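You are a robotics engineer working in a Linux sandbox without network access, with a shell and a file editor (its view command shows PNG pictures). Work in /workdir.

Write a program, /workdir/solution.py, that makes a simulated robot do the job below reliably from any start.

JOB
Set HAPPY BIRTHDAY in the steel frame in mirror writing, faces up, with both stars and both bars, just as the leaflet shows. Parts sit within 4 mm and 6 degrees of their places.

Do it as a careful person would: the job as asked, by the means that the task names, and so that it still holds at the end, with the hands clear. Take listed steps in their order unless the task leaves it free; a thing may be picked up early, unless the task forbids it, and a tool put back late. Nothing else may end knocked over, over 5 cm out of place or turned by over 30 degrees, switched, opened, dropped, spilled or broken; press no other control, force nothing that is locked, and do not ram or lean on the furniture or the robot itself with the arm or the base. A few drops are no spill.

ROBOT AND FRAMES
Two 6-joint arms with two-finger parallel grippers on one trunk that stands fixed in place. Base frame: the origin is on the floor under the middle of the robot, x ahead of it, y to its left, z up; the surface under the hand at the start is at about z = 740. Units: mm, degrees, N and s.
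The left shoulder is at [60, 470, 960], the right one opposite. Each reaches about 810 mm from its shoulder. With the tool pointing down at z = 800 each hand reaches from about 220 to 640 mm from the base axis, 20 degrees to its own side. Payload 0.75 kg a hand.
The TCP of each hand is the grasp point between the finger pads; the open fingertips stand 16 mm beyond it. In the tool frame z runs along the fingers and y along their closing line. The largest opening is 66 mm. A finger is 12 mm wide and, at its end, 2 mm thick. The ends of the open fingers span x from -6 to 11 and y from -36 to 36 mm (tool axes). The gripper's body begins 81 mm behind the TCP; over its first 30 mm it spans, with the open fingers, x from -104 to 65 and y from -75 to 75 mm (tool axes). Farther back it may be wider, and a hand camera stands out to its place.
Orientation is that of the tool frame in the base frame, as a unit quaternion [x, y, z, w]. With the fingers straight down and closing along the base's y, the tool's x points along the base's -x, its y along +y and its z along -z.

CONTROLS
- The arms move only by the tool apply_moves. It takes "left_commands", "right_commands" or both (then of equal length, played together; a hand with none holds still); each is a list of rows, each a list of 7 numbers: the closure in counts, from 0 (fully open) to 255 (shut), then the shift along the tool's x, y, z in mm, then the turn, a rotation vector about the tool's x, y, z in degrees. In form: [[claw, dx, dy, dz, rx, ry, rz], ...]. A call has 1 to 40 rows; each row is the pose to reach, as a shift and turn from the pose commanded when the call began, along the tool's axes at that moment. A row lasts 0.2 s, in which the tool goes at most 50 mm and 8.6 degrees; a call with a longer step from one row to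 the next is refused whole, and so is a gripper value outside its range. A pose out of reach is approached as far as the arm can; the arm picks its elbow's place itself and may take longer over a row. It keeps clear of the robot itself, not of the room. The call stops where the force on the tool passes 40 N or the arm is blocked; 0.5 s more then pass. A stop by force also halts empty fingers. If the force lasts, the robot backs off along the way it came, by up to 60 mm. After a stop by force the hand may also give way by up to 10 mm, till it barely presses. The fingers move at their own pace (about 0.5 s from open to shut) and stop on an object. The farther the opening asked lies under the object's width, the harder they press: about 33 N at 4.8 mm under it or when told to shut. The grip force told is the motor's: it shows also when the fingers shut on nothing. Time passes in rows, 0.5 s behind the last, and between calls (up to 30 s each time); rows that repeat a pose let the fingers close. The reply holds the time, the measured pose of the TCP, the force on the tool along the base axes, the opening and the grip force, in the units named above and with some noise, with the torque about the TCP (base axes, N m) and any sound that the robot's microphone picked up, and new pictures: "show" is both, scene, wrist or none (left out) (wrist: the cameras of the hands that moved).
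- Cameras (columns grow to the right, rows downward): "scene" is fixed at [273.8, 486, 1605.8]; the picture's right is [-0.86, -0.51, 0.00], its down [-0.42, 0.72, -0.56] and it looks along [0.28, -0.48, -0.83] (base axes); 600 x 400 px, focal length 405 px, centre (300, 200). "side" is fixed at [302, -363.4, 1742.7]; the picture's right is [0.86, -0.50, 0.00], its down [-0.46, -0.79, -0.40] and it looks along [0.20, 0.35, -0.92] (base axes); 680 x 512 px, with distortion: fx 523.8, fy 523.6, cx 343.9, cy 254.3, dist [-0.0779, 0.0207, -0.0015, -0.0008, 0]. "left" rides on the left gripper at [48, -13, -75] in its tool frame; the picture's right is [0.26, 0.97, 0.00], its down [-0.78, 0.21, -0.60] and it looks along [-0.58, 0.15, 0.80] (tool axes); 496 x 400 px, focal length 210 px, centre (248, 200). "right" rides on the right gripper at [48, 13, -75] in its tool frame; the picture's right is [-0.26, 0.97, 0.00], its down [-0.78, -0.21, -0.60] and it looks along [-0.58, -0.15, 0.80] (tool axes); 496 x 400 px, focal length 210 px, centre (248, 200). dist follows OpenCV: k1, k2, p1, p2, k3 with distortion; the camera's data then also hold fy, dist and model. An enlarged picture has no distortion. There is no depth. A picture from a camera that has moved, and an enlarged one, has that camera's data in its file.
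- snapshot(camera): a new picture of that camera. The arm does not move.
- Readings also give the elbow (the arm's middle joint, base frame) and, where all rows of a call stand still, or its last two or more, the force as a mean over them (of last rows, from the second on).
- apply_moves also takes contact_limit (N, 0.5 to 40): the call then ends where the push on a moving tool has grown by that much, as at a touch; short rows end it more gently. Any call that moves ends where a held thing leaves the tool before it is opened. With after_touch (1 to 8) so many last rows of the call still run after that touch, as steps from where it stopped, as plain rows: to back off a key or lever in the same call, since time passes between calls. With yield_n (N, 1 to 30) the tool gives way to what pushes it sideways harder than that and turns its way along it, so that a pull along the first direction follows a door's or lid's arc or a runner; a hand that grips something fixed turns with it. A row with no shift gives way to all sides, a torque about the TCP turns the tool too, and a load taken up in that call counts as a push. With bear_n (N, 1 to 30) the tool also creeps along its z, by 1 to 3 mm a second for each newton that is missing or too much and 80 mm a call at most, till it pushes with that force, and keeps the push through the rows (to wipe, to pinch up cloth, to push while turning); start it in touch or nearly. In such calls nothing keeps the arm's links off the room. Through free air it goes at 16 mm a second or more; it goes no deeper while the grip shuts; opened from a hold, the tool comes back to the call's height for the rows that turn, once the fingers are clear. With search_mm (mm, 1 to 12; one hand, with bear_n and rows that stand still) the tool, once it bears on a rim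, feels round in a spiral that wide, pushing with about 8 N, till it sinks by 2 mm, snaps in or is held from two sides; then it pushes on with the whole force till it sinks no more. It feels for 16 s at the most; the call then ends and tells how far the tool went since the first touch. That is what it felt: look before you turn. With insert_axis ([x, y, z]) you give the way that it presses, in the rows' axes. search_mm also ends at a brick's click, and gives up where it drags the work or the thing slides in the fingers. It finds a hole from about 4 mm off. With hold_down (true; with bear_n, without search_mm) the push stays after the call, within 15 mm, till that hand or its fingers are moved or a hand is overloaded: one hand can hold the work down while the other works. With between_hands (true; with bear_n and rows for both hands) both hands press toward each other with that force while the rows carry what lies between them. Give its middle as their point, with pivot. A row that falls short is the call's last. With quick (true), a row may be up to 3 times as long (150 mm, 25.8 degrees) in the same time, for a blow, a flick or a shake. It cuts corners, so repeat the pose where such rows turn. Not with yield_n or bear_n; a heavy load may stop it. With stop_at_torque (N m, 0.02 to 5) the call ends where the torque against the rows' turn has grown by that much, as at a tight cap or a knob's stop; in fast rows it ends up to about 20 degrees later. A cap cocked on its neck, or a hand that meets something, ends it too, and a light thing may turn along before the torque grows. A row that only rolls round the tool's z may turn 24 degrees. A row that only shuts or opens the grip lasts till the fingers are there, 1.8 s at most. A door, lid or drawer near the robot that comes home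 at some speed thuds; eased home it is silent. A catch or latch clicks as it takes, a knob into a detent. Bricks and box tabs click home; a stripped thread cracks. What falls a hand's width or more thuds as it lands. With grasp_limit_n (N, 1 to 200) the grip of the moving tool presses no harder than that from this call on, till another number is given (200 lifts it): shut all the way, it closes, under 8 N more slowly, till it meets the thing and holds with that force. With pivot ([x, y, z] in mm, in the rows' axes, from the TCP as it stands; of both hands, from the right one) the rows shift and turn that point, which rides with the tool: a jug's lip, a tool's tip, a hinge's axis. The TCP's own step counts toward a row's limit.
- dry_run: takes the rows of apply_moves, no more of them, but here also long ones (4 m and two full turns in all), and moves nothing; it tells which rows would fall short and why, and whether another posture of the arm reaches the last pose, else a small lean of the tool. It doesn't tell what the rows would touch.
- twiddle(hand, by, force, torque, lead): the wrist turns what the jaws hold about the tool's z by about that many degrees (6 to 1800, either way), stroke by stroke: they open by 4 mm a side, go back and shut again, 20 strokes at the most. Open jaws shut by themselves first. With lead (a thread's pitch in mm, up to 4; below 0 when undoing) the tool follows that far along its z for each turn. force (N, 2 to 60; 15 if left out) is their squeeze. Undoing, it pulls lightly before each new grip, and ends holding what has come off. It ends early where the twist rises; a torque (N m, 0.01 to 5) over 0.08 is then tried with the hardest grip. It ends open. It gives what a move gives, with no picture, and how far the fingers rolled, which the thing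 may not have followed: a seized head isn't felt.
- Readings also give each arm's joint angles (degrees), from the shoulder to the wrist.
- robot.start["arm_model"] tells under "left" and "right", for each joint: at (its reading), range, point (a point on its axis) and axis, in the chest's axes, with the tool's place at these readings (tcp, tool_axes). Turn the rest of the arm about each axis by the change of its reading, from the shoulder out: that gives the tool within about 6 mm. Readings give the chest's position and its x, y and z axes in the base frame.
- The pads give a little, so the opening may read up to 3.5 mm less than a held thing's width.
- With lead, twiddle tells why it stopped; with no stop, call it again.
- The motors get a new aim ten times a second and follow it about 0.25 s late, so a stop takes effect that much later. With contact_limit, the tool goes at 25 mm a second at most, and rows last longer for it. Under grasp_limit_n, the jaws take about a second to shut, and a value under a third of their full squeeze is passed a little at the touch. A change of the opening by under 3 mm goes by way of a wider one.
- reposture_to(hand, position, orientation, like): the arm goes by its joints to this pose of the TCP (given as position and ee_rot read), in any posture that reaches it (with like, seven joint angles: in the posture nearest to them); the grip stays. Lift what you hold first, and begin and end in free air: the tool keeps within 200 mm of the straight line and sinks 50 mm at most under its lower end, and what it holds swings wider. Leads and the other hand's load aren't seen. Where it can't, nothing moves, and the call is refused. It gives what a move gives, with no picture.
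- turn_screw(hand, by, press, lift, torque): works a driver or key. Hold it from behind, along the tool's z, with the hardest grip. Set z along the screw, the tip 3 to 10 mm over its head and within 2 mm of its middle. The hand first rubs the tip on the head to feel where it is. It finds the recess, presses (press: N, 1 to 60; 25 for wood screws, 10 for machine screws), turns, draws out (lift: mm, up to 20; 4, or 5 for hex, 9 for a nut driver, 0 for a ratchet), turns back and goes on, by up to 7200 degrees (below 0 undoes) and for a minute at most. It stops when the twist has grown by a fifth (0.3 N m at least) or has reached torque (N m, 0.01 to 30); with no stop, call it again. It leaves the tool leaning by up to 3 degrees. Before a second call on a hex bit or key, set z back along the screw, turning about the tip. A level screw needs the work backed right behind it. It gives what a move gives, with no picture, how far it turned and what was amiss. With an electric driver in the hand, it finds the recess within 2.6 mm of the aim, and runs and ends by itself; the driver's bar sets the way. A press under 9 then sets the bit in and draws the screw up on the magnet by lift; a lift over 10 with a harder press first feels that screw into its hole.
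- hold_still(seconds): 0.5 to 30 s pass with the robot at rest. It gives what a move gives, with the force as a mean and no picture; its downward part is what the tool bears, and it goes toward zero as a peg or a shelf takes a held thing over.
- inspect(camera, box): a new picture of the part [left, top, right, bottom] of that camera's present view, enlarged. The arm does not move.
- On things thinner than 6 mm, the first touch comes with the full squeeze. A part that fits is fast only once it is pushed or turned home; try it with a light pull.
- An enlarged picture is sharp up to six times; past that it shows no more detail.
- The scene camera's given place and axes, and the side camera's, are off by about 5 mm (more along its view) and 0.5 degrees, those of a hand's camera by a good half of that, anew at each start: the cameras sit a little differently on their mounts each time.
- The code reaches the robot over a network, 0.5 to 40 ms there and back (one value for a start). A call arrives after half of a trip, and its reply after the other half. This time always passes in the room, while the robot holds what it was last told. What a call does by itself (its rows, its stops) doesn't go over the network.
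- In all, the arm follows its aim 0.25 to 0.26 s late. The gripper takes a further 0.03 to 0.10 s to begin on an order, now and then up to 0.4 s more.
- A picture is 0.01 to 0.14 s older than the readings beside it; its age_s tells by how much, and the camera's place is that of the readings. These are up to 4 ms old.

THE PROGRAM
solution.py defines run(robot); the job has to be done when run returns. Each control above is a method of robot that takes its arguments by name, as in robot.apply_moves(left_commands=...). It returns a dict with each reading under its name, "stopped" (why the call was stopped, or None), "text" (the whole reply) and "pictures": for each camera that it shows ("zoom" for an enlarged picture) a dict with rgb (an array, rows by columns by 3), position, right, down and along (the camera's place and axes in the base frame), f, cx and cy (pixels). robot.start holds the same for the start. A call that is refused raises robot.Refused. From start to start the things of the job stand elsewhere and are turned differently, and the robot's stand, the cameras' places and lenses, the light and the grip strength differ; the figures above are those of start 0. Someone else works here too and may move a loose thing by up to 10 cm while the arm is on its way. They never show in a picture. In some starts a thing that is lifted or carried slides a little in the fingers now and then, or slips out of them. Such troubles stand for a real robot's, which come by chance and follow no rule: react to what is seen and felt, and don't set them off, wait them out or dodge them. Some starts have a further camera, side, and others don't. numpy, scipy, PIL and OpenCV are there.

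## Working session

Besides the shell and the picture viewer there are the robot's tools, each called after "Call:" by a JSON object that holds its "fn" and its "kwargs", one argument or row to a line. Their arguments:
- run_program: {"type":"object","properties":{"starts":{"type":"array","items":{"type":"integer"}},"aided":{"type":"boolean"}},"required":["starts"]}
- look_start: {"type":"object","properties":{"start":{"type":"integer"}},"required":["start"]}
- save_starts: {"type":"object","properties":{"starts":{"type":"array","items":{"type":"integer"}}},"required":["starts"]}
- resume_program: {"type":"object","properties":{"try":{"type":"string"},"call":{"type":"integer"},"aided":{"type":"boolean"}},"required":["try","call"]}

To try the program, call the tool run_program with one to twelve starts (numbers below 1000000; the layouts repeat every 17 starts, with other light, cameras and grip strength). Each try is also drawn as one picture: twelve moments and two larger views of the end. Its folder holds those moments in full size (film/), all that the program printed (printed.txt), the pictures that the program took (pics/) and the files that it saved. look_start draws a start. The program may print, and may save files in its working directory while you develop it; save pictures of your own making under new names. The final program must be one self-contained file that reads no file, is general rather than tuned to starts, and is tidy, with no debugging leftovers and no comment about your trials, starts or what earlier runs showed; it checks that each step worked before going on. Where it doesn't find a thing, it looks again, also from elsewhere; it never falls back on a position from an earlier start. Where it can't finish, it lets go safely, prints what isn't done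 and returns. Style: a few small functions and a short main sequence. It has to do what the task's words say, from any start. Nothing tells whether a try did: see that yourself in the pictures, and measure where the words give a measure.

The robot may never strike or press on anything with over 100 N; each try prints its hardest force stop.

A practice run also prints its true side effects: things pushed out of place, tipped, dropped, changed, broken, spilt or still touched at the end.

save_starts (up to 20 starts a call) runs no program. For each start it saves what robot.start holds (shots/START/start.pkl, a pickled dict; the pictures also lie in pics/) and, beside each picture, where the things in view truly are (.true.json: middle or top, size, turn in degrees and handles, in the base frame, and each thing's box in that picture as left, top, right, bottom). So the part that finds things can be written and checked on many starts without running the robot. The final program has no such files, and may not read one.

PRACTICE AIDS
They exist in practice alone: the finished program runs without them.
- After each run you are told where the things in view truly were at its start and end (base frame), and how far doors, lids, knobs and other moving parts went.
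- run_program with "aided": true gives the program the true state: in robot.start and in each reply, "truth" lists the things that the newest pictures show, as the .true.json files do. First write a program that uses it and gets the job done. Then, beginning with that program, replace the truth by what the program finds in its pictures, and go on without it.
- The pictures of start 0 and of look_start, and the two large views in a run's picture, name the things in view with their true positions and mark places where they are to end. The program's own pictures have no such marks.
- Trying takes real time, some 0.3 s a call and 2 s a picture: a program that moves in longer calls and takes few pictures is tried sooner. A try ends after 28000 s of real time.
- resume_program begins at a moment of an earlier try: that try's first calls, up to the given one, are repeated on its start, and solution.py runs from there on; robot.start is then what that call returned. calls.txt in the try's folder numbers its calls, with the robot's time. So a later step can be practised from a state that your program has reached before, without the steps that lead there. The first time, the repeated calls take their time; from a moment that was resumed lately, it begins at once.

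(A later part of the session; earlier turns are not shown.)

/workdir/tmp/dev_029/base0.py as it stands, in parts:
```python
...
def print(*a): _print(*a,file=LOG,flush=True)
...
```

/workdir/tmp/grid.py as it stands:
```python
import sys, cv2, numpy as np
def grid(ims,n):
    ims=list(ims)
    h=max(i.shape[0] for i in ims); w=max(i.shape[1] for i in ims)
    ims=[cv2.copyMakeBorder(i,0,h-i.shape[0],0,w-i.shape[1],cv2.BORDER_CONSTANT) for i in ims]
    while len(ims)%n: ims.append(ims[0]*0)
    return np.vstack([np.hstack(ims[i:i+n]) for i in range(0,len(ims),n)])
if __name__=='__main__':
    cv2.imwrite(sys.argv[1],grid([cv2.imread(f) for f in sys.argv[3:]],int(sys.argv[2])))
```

```bash
cd /workdir; sed -n 900,1404p solution.py
```

```text
        with suppress(OutOfReach):
            self.visit(hand, holder, lambda: hand.overlook(around))
            view = hand.view(around[:3, 3], 270) if kind in WIDTHS else hand.view()
            for yaws in (range(-36, 37, 6), range(42, 320, 6)) if kind in WIDTHS else (range(-90, 90, 3),):
                for seen, place in (blocks_in(view, [kind], around, 110, yaws) if kind in WIDTHS
                                    else bars_in(view, guises(kind), around, 110, yaws, ANYHOW)):
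                    if self.is_free(place):
                        return Part(seen, holder, place, ANYHOW)
        return None

    def seek(self, kind, last):
        """Look for a part round where it was last, then all over the table."""
        ring = last[:2, 3] + [(0, 0), (70, 0), (0, 70), (0, -70), (-70, 0)]
        grid = itertools.product((290, 410, 530, 640), range(-450, 451, 130))
        for point in (*ring, *sorted(grid, key=lambda point: np.linalg.norm(point - last[:2, 3]))):
            part = self.spot(kind, *point, yaw_of(last))
            part = part and self.spot(kind, *part.place[:2, 3], yaw_of(part.place))
            if part:
                return self.parts.append(part)
        raise Trouble(f"the {kind} was not found")

    def recheck(self, view, part):
        """Take a part's pose anew from a view. Tells whether it is still at or near its place."""
        def guesses():
            yield part.place
            outline, half = (glyph_outline(part.kind), 20) if part.kind in WIDTHS else (bar_outline(part.kind), 35)
            for place, _ in search(view, outline, part.place, half, range(-24, 25, 3), 1.2, 2):
                yield place

        for guess in guesses():
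            place = confirmed(view, part.kind, guess, part.spread, self.solids(but=part))
            if place is not None and self.is_free(place, but=part):
                part.place = place
                return True
        return False

    def verify(self, view, part):
        """Take the pose of a part that is set from a view. Of the blue bar only the knob stands clear."""
        part.overhang = None if part.kind in WIDTHS else overhang(view, part)
        if part.overhang or part.kind != "blue":
            return bool(part.overhang) or self.recheck(view, part)
        guess = self.frame.place @ shift(0, part.slot.y - 1.5)
        motion, share = fit(view, placed(knob_outline("blue"), guess), guess, (2, 2, 0, 0, 0, 0))
        part.place = motion @ guess
        return share > 0.8

    def review(self, hand):
        """Look down on the frame and take the poses of the parts that are set, but not of a bar between two rows."""
        hand.opening = WIDEST
        unseen = [part for part in self.set_parts if part.kind != "brown" or part is self.set_parts[-1]]
        for x, y, z in ((0, 11, 105), (40, 5, 100), (-20, 25, 100), (0, -30, 120)):
            self.visit(hand, self.frame, lambda: hand.within_reach(
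                self.frame.place @ shift(-hand.sign * x, y, z) @ hand.fingers(18), 150))
            view = hand.view(carry(self.frame.place, (0, 0, BODY)), 260) if unseen else None
            unseen = [part for part in unseen if not self.verify(view, part)]
            if not unseen:
                break
        for part in unseen:
            self.lose(part)
        self.reviewed = True


# ---------------------------------------------------------------- handling

Slot = namedtuple("Slot", "kind x y toward")
NEAREST_AIM = 236.0  # a hand that aims any nearer would meet the robot's body
FARTHEST_FRAME = 350.0


def line(kinds, y, toward):
    """The places of parts that are packed, one after the other, against the wall that lies toward."""
    ends = np.cumsum([SIZES[kind][0] for kind in kinds])
    return [Slot(kind, toward * (INNER_X - end + SIZES[kind][0] / 2), y, toward) for kind, end in zip(kinds, ends)]


def forme():
    """All places in the frame, in the order in which they are filled."""
    slots, edge_y = [], INNER_Y
    for kinds, toward in (("*YPPAH*", -1), (["brown"], 1), ("BIRTHDAY", 1), (["blue"], 1)):
        depth = SIZES[kinds[0]][1]
        slots += line(kinds, edge_y - depth / 2, toward)
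        edge_y -= depth
    return slots


FORME = forme()


class Load:
    """A part in a hand. It is steered by its own pose in the axes of the holder that it is over."""

    def __init__(self, bench, hand, part, held):
        self.bench, self.hand, self.kind, self.holder = bench, hand, part.kind, part.holder
        self.held, self.width, self.seen, self.last_seen = held, hand.width, False, part.place
        self.slots = []
        bench.parts.remove(part)
        hand.load = self

    @property
    def hang(self):
        """How far the part's underside lies below the fingertips."""
        return inverse(self.held)[2, 3]

    @property
    def place(self):
        return self.hand.place @ self.held

    @property
    def local(self):
        return inverse(self.holder.place) @ self.place

    def tips(self, local):
        return self.holder.place @ local @ inverse(self.held)

    def lose(self):
        self.hand.load = None
        self.bench.lost.append((self.kind, moved(self.place, difference(self.last_seen, self.place) / 2)))
        raise Trouble(f"the {self.kind} slipped out")

    def look(self):
        """See how the part sits in the fingers."""
        if self.kind in WIDTHS:
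            view = self.hand.view(carry(self.place, (0, 0, BODY)), 95)
            spreads = (2, 1, 1.5, 0.4, 0.4, 0.7), (5, 1.5, 5, 1, 5, 1)
        else:
            view, spreads = self.hand.view(), ((2, 1.5, 1.5, 1, 1.5, 1.5), (4, 4, 5, 5, 5, 3))
        place, share = measure(view, self.kind, self.place, spreads[0])
        if share < 0.8:
            slid = measure(view, self.kind, self.place, spreads[1])
            place, share = max((place, share), slid, key=lambda item: item[1])
        self.seen = share > 0.7
        if self.seen:
            self.held, self.last_seen = inverse(self.hand.place) @ place, place

    def hover(self, holder, local, lookout=shift(z=45)):
        """Carry the part to just over a pose, by way of a place from which the camera sees the holder."""
        self.holder = holder
        self.bench.visit(self.hand, holder, lambda: self.tips(lookout @ local))
        if holder is self.bench.frame and not self.seen:
            raise Trouble(f"the {self.kind} does not sit well in the fingers")
        self.hand.settle(self.tips(shift(z=31) @ local), 2.0, 4.0)

    def steer(self, local):
        self.hand.go(self.tips(local), pace=10)
        self.hand.settle(self.tips(local), 2.5, 2.0)

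    def slide(self, local):
        self.hand.go(self.tips(local), pace=4, free=False)

    def sink(self, local):
        """Slide to a pose, aiming lower while the part stays high. Tells whether it is down in the frame."""
        extra = 0.0
        for _ in range(3):
            self.slide(shift(z=-extra) @ local)
            miss = self.local[2, 3] - local[2, 3]
            if miss < 2.5 or extra >= 8:
                break
            extra = min(extra + miss, 8)
        return miss < 4.5 and self.hand.width < self.width + 0.5

    def enter(self, course):
        """Slide along course(lead), aiming ever farther beyond what guides the part, until it gets down."""
        for lead in (4, 8, 12):
            *approach, end = course(lead)
            for local in approach:
                self.slide(local)
            if self.sink(end):
                return
        self.stuck()

    def stuck(self):
        self.hand.relax()
        raise Trouble(f"the {self.kind} does not go in")

    def release(self, slot=None):
        """Let go and draw the fingers up."""
        hand = self.hand
        hand.relax()
        place = upright(*self.place[:2, 3], FRAME_FLOOR if slot else TABLE, yaw_of(self.place))
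        part = Part(self.kind, self.holder, place, FLAT if slot else ANYHOW)
        part.slot, hand.load = slot, None
        self.bench.parts.append(part)
        hand.grip(self.width + {"brown": 9, "blue": 24}.get(self.kind, 13))
        hand.go(shift(z=40) @ hand.place, pace=12)


def grips(hand, kind, slot, bite):
    """Poses of the fingertips in the axes of a part, best first.

    On a block they keep away from its neighbour, the more so where the wrist leans over that.
    """
    if kind == "blue":
        return [shift(z=KNOB_TOP - 13) @ pointing(heading, pitch) for heading, pitch in ((90, -10), (-90, 10))]
    if kind == "fallen":
        return [shift(0, 19, SIZES[kind][2] / 2) @ pointing(90, pitch) @ shift(z=6) for pitch in (28, 5)]
    along = -hand.sign * 18 if kind == "brown" else -slot.toward * (3 if slot.toward == hand.sign else 6.5)
    return [shift(along, 0, SIZES[kind][2] - bite) @ turn("z", half_turn) @ hand.fingers(pitch)
            for half_turn in (0, 180) for pitch in (15, 24, 32)]


def grasp_for(bench, hand, part, slot):
    """A grip that the arm can take both where the part lies and at its slot, and the pose for it here."""
    bite = 7.0 if part.kind == "brown" else 4.5 if bench.frame.gap(part.place) < 0 else 8.0
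    goals = [bench.frame.place @ shift(slot.x, slot.y, z) for z in (0, 40)]
    for grip in grips(hand, part.kind, slot, bite):
        if part.kind != slot.kind or all(hand.reaches(goal @ grip) for goal in goals):
            with suppress(OutOfReach):
                return grip, hand.within_reach(part.place @ grip)
    raise OutOfReach(f"the {part.kind} lies out of reach")


def pick(bench, hand, part, slot):
    opening = SIZES[part.kind][1] + (10 if bench.frame.gap(part.place) < 0 else 17)
    hand.opening, hand.bias = opening, hand.biases.get(part.holder, hand.bias)
    for _ in range(2):
        expected = part.place
        bench.visit(hand, part.holder, lambda: shift(z=35) @ grasp_for(bench, hand, part, slot)[1])
        closely = part.kind in WIDTHS and part.spread is ANYHOW
        if not bench.recheck(hand.view(carry(part.place, (0, 0, BODY)), 90) if closely else hand.view(), part):
            bench.lose(part)
            raise Trouble(f"the {part.kind} is not where it was")
        if np.linalg.norm(difference(part.place, expected)) < 8:
            break
    grip, grasp = grasp_for(bench, hand, part, slot)
    if not hand.descend(grasp, 1.5, 1.2):
        raise Trouble(f"the fingers do not get down to the {part.kind}")
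    tips, line = inverse(part.place) @ hand.place, grip[:3, 1]
    squared = moved(tips, np.r_[-line * (line @ tips[:3, 3]), np.degrees(np.cross(tips[:3, 1], line))])
    hand.grip(0, grasp_limit_n=200)
    if abs(hand.width + 1 - (2 * KNOB_RADIUS if slot.kind == "blue" else SIZES[part.kind][1])) > 2.5:
        hand.grip(opening)
        raise Trouble(f"the fingers did not close on the {part.kind}")
    return Load(bench, hand, part, inverse(squared))


def set_aside(bench, load):
    """Stand a part on the table in front of a type case, clear of other things."""
    others = np.vstack([placed(holder.rim, holder.place) for holder in bench.holders]
                       + [placed(body_outline(part.kind), part.place) for part in bench.parts])
    spots = [upright(x, y * load.hand.sign, TABLE, yaw)
             for yaw in (-90, 90) for x in (370, 310) for y in (210, 270, 330, 390)]
    spot = max(spots, key=lambda spot: load.hand.reaches(spot @ inverse(load.held))
               * min(cdist(placed(body_outline(load.kind), spot)[:, :2], others[:, :2]).min(), 35))
    case = bench.cases[load.hand.side]
    load.hover(case, inverse(case.place) @ spot, shift(z=55))
    load.steer(inverse(case.place) @ spot @ shift(z=1))
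    load.release()


def room_for(bench, slot):
    """The x and y at which a part would just touch its neighbours, as they stand now."""
    ends, edges = [INNER_X], [INNER_Y]
    for part in bench.set_parts:
        half = abs(part.local[:2, :2]) @ SIZES[part.kind][:2] / 2
        if part.slot.y == slot.y:
            ends.append(slot.toward * part.local[0, 3] - half[0])
        else:
            edges.append(part.local[1, 3] - half[1])
    width, depth, _ = SIZES[slot.kind]
    return slot.toward * (min(ends) - width / 2), min(edges) - depth / 2


def lay_block(bench, load, slot):
    """Lower a block well clear of its neighbours and slide it up to the last one; a bar closes the row later.

    Where there is no room for that, it slides over the wall, pushes the row together and then goes down.
    """
    x, y = room_for(bench, slot)[0] - 6 * slot.toward, slot.y - (7 if slot.y > 0 else 10)
    height = max(WALL_HEIGHT + 2.5 - load.hang, 1.0)
    load.hover(bench.frame, shift(x, y))
    if abs(x) + WIDTHS[slot.kind] / 2 > INNER_X - 4 and x * slot.toward < 0:
        load.steer(shift(x, y, WALL_HEIGHT + 2))
        load.enter(lambda lead: [shift(slot.x + lead * slot.toward, y, z) for z in (WALL_HEIGHT, height)])
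        return
    load.steer(shift(x, y, height + 0.5))
    if load.local[2, 3] > height + 5:
        load.stuck()
    for lead in (1, 4, 7):
        load.sink(shift(slot.x + lead * slot.toward, y, height))
        if (slot.x - load.local[0, 3]) * slot.toward < 2:
            break


def lay_bar(bench, load, slot):
    """Dip one end of a bar into the frame, slide it up to the wall and lower the other end.

    The brown bar keeps room for a finger behind it. The blue one is slid up to the row first.
    """
    x, y = slot.x - 6 * slot.toward, room_for(bench, slot)[1] - (17 if slot.kind == "brown" else 5)
    level, dip = shift(z=WALL_HEIGHT + 1.5), shift(z=10) @ turn("y", 5 * slot.toward)

    def course(lead):
        end, back = slot.x + (lead + 4) * slot.toward, y if slot.kind == "brown" else slot.y + lead + 6
        return [shift(x, back) @ level, shift(x, back) @ dip,
                shift(end + 2 * slot.toward, back) @ dip, shift(end, back)]

    load.hover(bench.frame, shift(x, y), shift(z=45) if slot.kind == "brown" else shift(0, 65, 55))
    load.steer(shift(x, y) @ level)
    load.enter(course)


def push(bench, hand, *points):
    """Push with the shut fingers from one point of the frame to another."""
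    start, end = (bench.frame.place @ shift(*point) @ hand.fingers(15) for point in points)
    hand.opening = 1
    hand.travel(shift(z=30) @ start)
    hand.settle(shift(z=30) @ start, 2.5, 4)
    hand.go(start, pace=12)
    hand.go(end, pace=4, free=False)
    hand.go(start, shift(z=30) @ start, pace=12)


def push_home(bench, hand, bar):
    """Push a bar off the wall that it rests on or, once it is down, with its row against the far wall."""
    bar.pushes += 1
    if bar.overhang:
        point, outward = bar.overhang
        push(bench, hand, point + 26 * outward + (0, 0, 6), point - 5 * outward + (0, 0, 6))
        return
    half, lagging_side = SIZES[bar.kind][1] / 2, np.clip(-8 * yaw_of(bar.local), -40, 40)
    x, y, _ = carry(bar.local, (lagging_side, -half, 0))
    push(bench, hand, (x, max(y - 12, (y - INNER_Y) / 2), 6), (x, bar.slot.y - half + 4, 6))
    expect_locked(bench)


def pinch_frame(bench, hand):
    """Shut the fingers on the frame's near wall."""
    def grasp():
        return hand.within_reach(bench.frame.place @ shift(0, -INNER_Y - WALL / 2, 3) @ hand.fingers(20))

    hand.opening = 42
    bench.visit(hand, bench.frame, lambda: shift(z=35) @ grasp())
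    if not hand.descend(grasp(), 2, 1.5):
        raise Trouble("the fingers do not get down to the frame")
    hand.grip(0, grasp_limit_n=200)
    if abs(hand.width - WALL) > 4:
        hand.grip(42)
        raise Trouble("the fingers did not close on the frame")


def pull_frame(bench, hand, lane):
    """Draw the pinched frame some way towards the robot and turn it square.

    Lifting its wall a little eases the pull. The wrist twists under it, so it aims a little past square.
    """
    start, yaw, square = hand.place[:3, 3], yaw_of(bench.frame.place), -90 - 6 * hand.sign
    aim, here, lift = start[:2], start[:2], 6.0
    for _ in range(15):
        if aim[0] <= NEAREST_AIM or start[0] - here[0] > 160 or hand.width < 8:
            break
        ahead = np.array([max(here[0] - 90, NEAREST_AIM), lane]) - here
        lead = aim - here + ahead * 25 / np.linalg.norm(ahead)
        aim = np.maximum(here + lead * min(1, 80 / np.linalg.norm(lead)), (NEAREST_AIM, -np.inf))
        place = upright(*aim, start[2] + lift, square + (yaw - square) * np.exp((here[0] - start[0]) / 80))
        if not hand.go(hand.within_reach(place @ hand.fingers(20)), pace=8, free=False):
            aim = hand.place[:2, 3]
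        here, lift = hand.place[:2, 3], np.clip(lift + start[2] + 2 - hand.place[2, 3], 0, 12)
    for _ in range(2):
        hand.go(shift(z=start[2] - hand.place[2, 3]) @ hand.place, free=False)
    hand.grip(42)
    wall = upright(*hand.place[:2, 3], FRAME_FLOOR, yaw_of(hand.place @ inverse(hand.fingers(20))))
    bench.frame.place = wall @ shift(0, INNER_Y + WALL / 2)
    bench.forget(bench.frame)


def draw_frame(bench):
    """Draw the frame out from between the cases, towards where both arms reach all of it."""
    hand = bench.hand_for(bench.frame.place)
    left, right = (placed(case.rim, case.place)[:, 1] for case in bench.cases.values())
    pinch_frame(bench, hand)
    pull_frame(bench, hand, np.clip(-15, right.max() + 115, left.min() - 115))
    bench.refind(hand, bench.frame)


# ---------------------------------------------------------------- the job

def survey(bench):
    views = [View(picture) for name, picture in bench.robot.start["pictures"].items() if name not in SIDES]
    for holder in bench.holders:
        bench.locate(holder, views)
    for hand in bench.hands.values():
        bench.take_stock(hand)


def sits_well(part, locked):
    """Whether a part is in its place or, as long as no bar locks its row, near enough to be pushed there."""
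    miss = abs(np.array([part.local[0, 3] - part.slot.x, part.local[1, 3] - part.slot.y, yaw_of(part.local)]))
    return not part.overhang and np.all(miss < ((3.5, 3.8, 5) if locked else (12, 23, 15)))


def parts_in_place(bench):
    """The parts that fill the first slots as they should."""
    parts, good = {part.slot: part for part in bench.set_parts}, []
    for slot in FORME:
        locked = any(other.kind not in WIDTHS and other.y <= slot.y for other in parts)
        if slot not in parts or not sits_well(parts[slot], locked):
            break
        good.append(parts[slot])
    return good


def fetch(bench, slot, part):
    """Pick a part up for a slot. It gets three tries there before it is set aside.

    A fallen bar is set aside at once, turned so far that it drops back on to its underside.
    """
    hand = bench.hand_for(part.place)
    if bench.frame not in hand.biases:
        bench.review(hand)
    bench.reviewed = bench.frame.gap(part.place) > 10
    load = pick(bench, hand, part, slot)
    if part.kind == "fallen":
        load.kind, load.held = "blue", inverse(shift(z=KNOB_TOP - 6) @ pointing(90, -42) @ shift(z=6))
    else:
        load.slots = [slot] * 3


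def lay(bench, load):
    slot, bench.reviewed = load.slots.pop(), False
    (lay_block if slot.kind in WIDTHS else lay_bar)(bench, load, slot)
    load.release(slot)
    if slot.kind == "blue":
        expect_locked(bench)


def expect_locked(bench):
    for part in bench.set_parts:
        part.local[1, 3] = part.slot.y


def set_next(bench, hand, good):
    """Set the next part, or first put right or take out what lies wrong in the frame."""
    slot = FORME[len(good)]
    wrong = [part for part in bench.parts if part not in good and bench.frame.gap(part.place) < 10]
    last = wrong[-1] if wrong else None
    if last and last.slot and last.pushes < 4 and (last.overhang or last.kind == "brown"):
        bench.reviewed = False
        push_home(bench, hand, last)
    elif last and (len(wrong) > 1 or slot.kind not in guises(last.kind)):
        bench.reviewed = False
        own_slot = last.slot or next(each for each in FORME if each.kind in guises(last.kind))
        pick(bench, bench.hand_for(last.place), last, own_slot)
    else:
        stock = wrong or [part for part in bench.parts if part.kind in guises(slot.kind) and not part.slot]
        if stock:
            fetch(bench, slot, stock[0])
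        else:
            bench.lost.append((slot.kind, bench.frame.around))


def advance(bench):
    """Take the step that the state of things calls for. Tells whether the job is done."""
    loads = [hand.load for hand in bench.hands.values() if hand.load]
    nearest = min(bench.hands.values(), key=lambda hand: bench.frame.gap(hand.place))
    if loads:
        (lay if loads[0].slots else set_aside)(bench, loads[0])
    elif bench.frame.place[0, 3] > FARTHEST_FRAME:
        draw_frame(bench)
    elif not bench.reviewed:
        bench.review(nearest)
    elif bench.lost:
        bench.seek(*bench.lost[0])
        del bench.lost[0]
    elif len(parts_in_place(bench)) < len(FORME):
        set_next(bench, nearest, parts_in_place(bench))
    else:
        return True
    return False


def work(bench):
    """Go on through troubles until the job is done or the same one keeps coming back."""
    troubles, surveyed = Counter(), False
    for _ in range(180):
        try:
            if not surveyed:
                survey(bench)
                surveyed = True
            if advance(bench):
                return
        except (Trouble, bench.robot.Refused) as trouble:
            troubles[str(trouble)] += 1
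            if troubles[str(trouble)] > 6:
                raise Trouble(trouble) from trouble
    raise Trouble("the parts do not stay in their places")


def clear_hands(bench):
    for hand in bench.hands.values():
        with suppress(Trouble, bench.robot.Refused):
            if hand.load:
                set_aside(bench, hand.load)
        with suppress(Trouble, bench.robot.Refused):
            hand.opening = WIDEST
            hand.park(aside=460)


def run(robot):
    bench = Bench(robot)
    try:
        work(bench)
    except Trouble as trouble:
        missing = [slot.kind for slot in FORME[len(parts_in_place(bench)):]]
        print(f"Not done: {trouble}. Not in place: {' '.join(missing)}")
    clear_hands(bench)
```

```bash
cd /workdir; python3 - <<'E'
import glob,json,os,numpy as np
for d in sorted(glob.glob('runs/031_start*')):
    fs=sorted(glob.glob(d+'/pics/*.png'))
    z=[f for f in fs if 'zoom' in f]
    calls=[l.split() for l in open(d+'/calls.txt')]
    insp=[(int(c[0]),float(c[1])) for c in calls if len(c)>3 and c[3]=='inspect']
    kinds=set(c[3] for c in calls if len(c)>3)
    print(d[10:],len(fs),len(z),kinds)
    print('  ',' '.join(f'{t:.0f}' for _,t in insp))
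E
ls runs/031_start35702/pics | head -40; cat $(ls runs/031_start35702/pics/*zoom*.json | head -1)
```

```text
tart1003 111 40 {'inspect', 'apply_moves'}
   14 17 20 27 30 33 107 118 132 144 156 168 184 194 200 218 229 241 252 268 280 315 329 342 352 364 374 391 402 417 428 444 455 468 478 495 507 525 539 580
tart123456 113 41 {'inspect', 'apply_moves'}
   14 17 20 26 29 31 100 111 123 134 146 158 173 185 191 207 220 233 244 257 270 302 315 329 341 358 369 385 396 409 420 435 447 462 474 487 500 518 531 533 568
tart20418 114 40 {'inspect', 'reposture_to', 'apply_moves'}
   15 18 21 27 30 33 106 117 130 140 151 162 175 185 191 207 219 231 242 256 267 299 313 325 335 347 357 375 386 399 410 425 438 456 467 480 491 508 521 558
tart314159 112 40 {'inspect', 'reposture_to', 'apply_moves'}
   14 18 20 27 30 33 104 115 126 138 151 162 175 185 191 203 218 230 242 255 268 302 315 333 345 356 369 390 400 412 423 438 448 461 471 488 500 516 529 564
tart35702 114 40 {'inspect', 'apply_moves'}
   14 17 20 26 29 32 106 117 132 142 157 168 193 204 211 225 236 248 260 277 290 327 341 357 369 384 396 416 427 443 455 470 481 494 508 524 536 552 566 602
tart481 111 40 {'inspect', 'apply_moves'}
   14 17 20 26 29 32 100 112 124 134 146 158 172 184 190 202 216 229 241 259 273 305 318 330 341 353 363 383 394 408 419 435 446 460 470 483 493 509 523 561
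tart6021 109 40 {'inspect', 'apply_moves'}
   14 17 20 26 29 31 75 87 99 111 125 136 150 161 167 183 194 206 218 233 244 274 287 302 313 325 335 351 362 376 387 400 410 423 433 445 456 472 486 525
tart77777 114 41 {'inspect', 'apply_moves'}
   14 18 21 27 30 32 104 117 128 138 157 168 181 192 198 210 220 236 247 262 275 312 325 337 354 365 376 391 410 421 435 447 463 476 490 500 513 525 541 556 602
tart8888 111 40 {'inspect', 'apply_moves'}
   14 17 20 29 32 34 105 117 129 140 151 161 177 188 195 209 222 235 248 262 274 306 319 336 347 361 374 388 400 415 425 440 452 465 476 492 504 523 538 578
tart905 114 40 {'inspect', 'reposture_to', 'apply_moves'}
   14 17 20 28 31 34 127 139 150 161 173 184 196 208 214 226 238 252 263 277 289 322 335 348 365 378 390 408 419 432 442 457 470 482 494 506 517 534 546 582
000_left.json
000_left.png
000_right.json
000_right.png
000_scene.json
000_scene.png
000_side.json
000_side.png
003_left.json
003_left.png
004_left.json
004_left.png
006_zoom.json
006_zoom.png
007_left.json
007_left.png
008_zoom.json
008_zoom.png
009_left.json
009_left.png
011_zoom.json
011_zoom.png
012_right.json
012_right.png
013_right.json
013_right.png
015_zoom.json
015_zoom.png
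016_right.json
016_right.png
017_zoom.json
017_zoom.png
018_right.json
018_right.png
020_zoom.json
020_zoom.png
021_right.json
021_right.png
022_right.json
022_right.png
{"position": [484.8, 194.1, 984.8], "right": [-0.9693, -0.2433, 0.0371], "down": [-0.2219, 0.9292, 0.2954], "along": [-0.1062, 0.2781, -0.9547], "f": 421.0, "cx": 313.3, "cy": 291.4, "age_s": 0.024}
```

```bash
cd /workdir; cat > tmp/sheet.py <<'E'
import glob,cv2,sys,os
sys.path.insert(0,'tmp')
from grid import grid
out,d,lo,hi=sys.argv[1],sys.argv[2],int(sys.argv[3]),int(sys.argv[4])
n=int(sys.argv[5]) if len(sys.argv)>5 else 5
ims=[]
for f in sorted(glob.glob(d+'/pics/*.png')):
    k=int(os.path.basename(f)[:3])
    if lo<=k<=hi:
        im=cv2.resize(cv2.imread(f),(372,300),interpolation=cv2.INTER_AREA)
        cv2.putText(im,os.path.basename(f)[:-4],(5,20),0,0.65,(0,0,255),2); ims.append(im)
cv2.imwrite(out,grid(ims,n)); print(len(ims))
E
python3 tmp/sheet.py tmp/a.png runs/031_start77777 370 445; python3 tmp/sheet.py tmp/b.png runs/031_start905 15 115; python3 tmp/sheet.py tmp/c.png runs/031_start35702 85 175
for s in 77777 905 35702; do ls runs/031_start$s/pics/*.png | xargs -n1 basename | sed 's/.png//' | tr '\n' ' '; echo; echo; done
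```

```text
16
23
23
000_left 000_right 000_scene 000_side 003_left 004_left 006_zoom 007_left 008_zoom 009_left 011_zoom 012_right 013_right 015_zoom 016_right 017_zoom 018_right 020_zoom 021_right 022_right 046_right 047_right 065_right 066_right 067_right 075_right 076_zoom 088_right 089_zoom 090_right 095_right 097_zoom 105_right 106_zoom 107_right 120_right 121_zoom 130_right 131_zoom 132_right 138_right 139_zoom 148_right 150_zoom 152_left 153_zoom 154_left 159_left 160_zoom 168_left 169_zoom 170_left 178_left 179_left 180_zoom 189_left 190_zoom 193_right 200_right 201_zoom 211_right 212_zoom 215_left 225_left 237_left 238_zoom 246_left 247_zoom 255_left 256_zoom 257_left 266_left 267_zoom 275_left 276_zoom 277_left 282_left 283_zoom 294_left 296_zoom 298_right 306_right 307_zoom 316_right 317_zoom 318_right 325_right 327_zoom 335_right 336_zoom 338_left 346_left 347_zoom 356_left 357_zoom 358_left 365_left 366_zoom 373_left 374_zoom 375_left 381_left 382_zoom 391_left 392_zoom 394_right 400_right 401_zoom 412_right 413_zoom 414_right 427_right 441_right 442_zoom 

000_left 000_right 000_scene 000_side 003_left 004_left 006_zoom 007_left 008_zoom 009_left 011_zoom 013_right 015_right 016_zoom 017_right 018_zoom 020_right 021_zoom 022_right 024_right 037_right 039_right 040_right 064_right 066_right 082_right 083_right 084_right 091_right 092_zoom 100_right 101_zoom 102_right 107_right 109_zoom 118_right 119_zoom 120_right 126_right 127_zoom 135_right 136_zoom 137_right 143_right 144_zoom 153_right 154_zoom 157_left 158_zoom 159_left 164_left 165_zoom 174_left 175_zoom 176_left 184_left 185_zoom 193_left 195_zoom 197_right 202_right 204_zoom 212_right 213_zoom 216_left 221_left 234_left 235_zoom 243_left 244_zoom 245_left 251_left 252_zoom 266_left 267_zoom 268_left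 274_left 275_zoom 285_left 286_zoom 288_right 296_right 297_zoom 304_right 305_zoom 306_right 313_right 314_zoom 321_right 322_zoom 324_left 330_left 331_zoom 340_left 341_zoom 342_left 348_left 349_zoom 357_left 358_zoom 359_left 365_left 366_zoom 373_left 374_zoom 376_right 383_right 384_zoom 392_right 393_zoom 394_right 400_right 410_right 411_zoom 

000_left 000_right 000_scene 000_side 003_left 004_left 006_zoom 007_left 008_zoom 009_left 011_zoom 012_right 013_right 015_zoom 016_right 017_zoom 018_right 020_zoom 021_right 022_right 025_right 026_right 048_right 049_right 064_right 065_right 067_right 075_right 077_zoom 086_right 087_zoom 088_right 097_right 098_zoom 106_right 107_zoom 108_right 117_right 118_zoom 127_right 128_zoom 129_right 141_right 146_right 148_zoom 156_right 158_zoom 160_left 161_zoom 162_left 169_left 170_zoom 179_left 180_zoom 181_left 187_left 188_zoom 197_left 198_zoom 200_right 209_right 210_zoom 220_right 221_zoom 223_left 233_left 246_left 247_zoom 255_left 256_zoom 257_left 266_left 267_zoom 275_left 276_zoom 277_left 286_left 287_zoom 297_left 298_zoom 300_right 308_right 310_zoom 318_right 319_zoom 320_right 329_right 330_zoom 339_right 340_zoom 342_left 348_left 349_zoom 357_left 358_zoom 359_left 365_left 366_zoom 376_left 377_zoom 378_left 386_left 387_zoom 395_left 396_zoom 398_right 405_right 406_zoom 416_right 417_zoom 418_right 424_right 435_right 437_zoom 
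```

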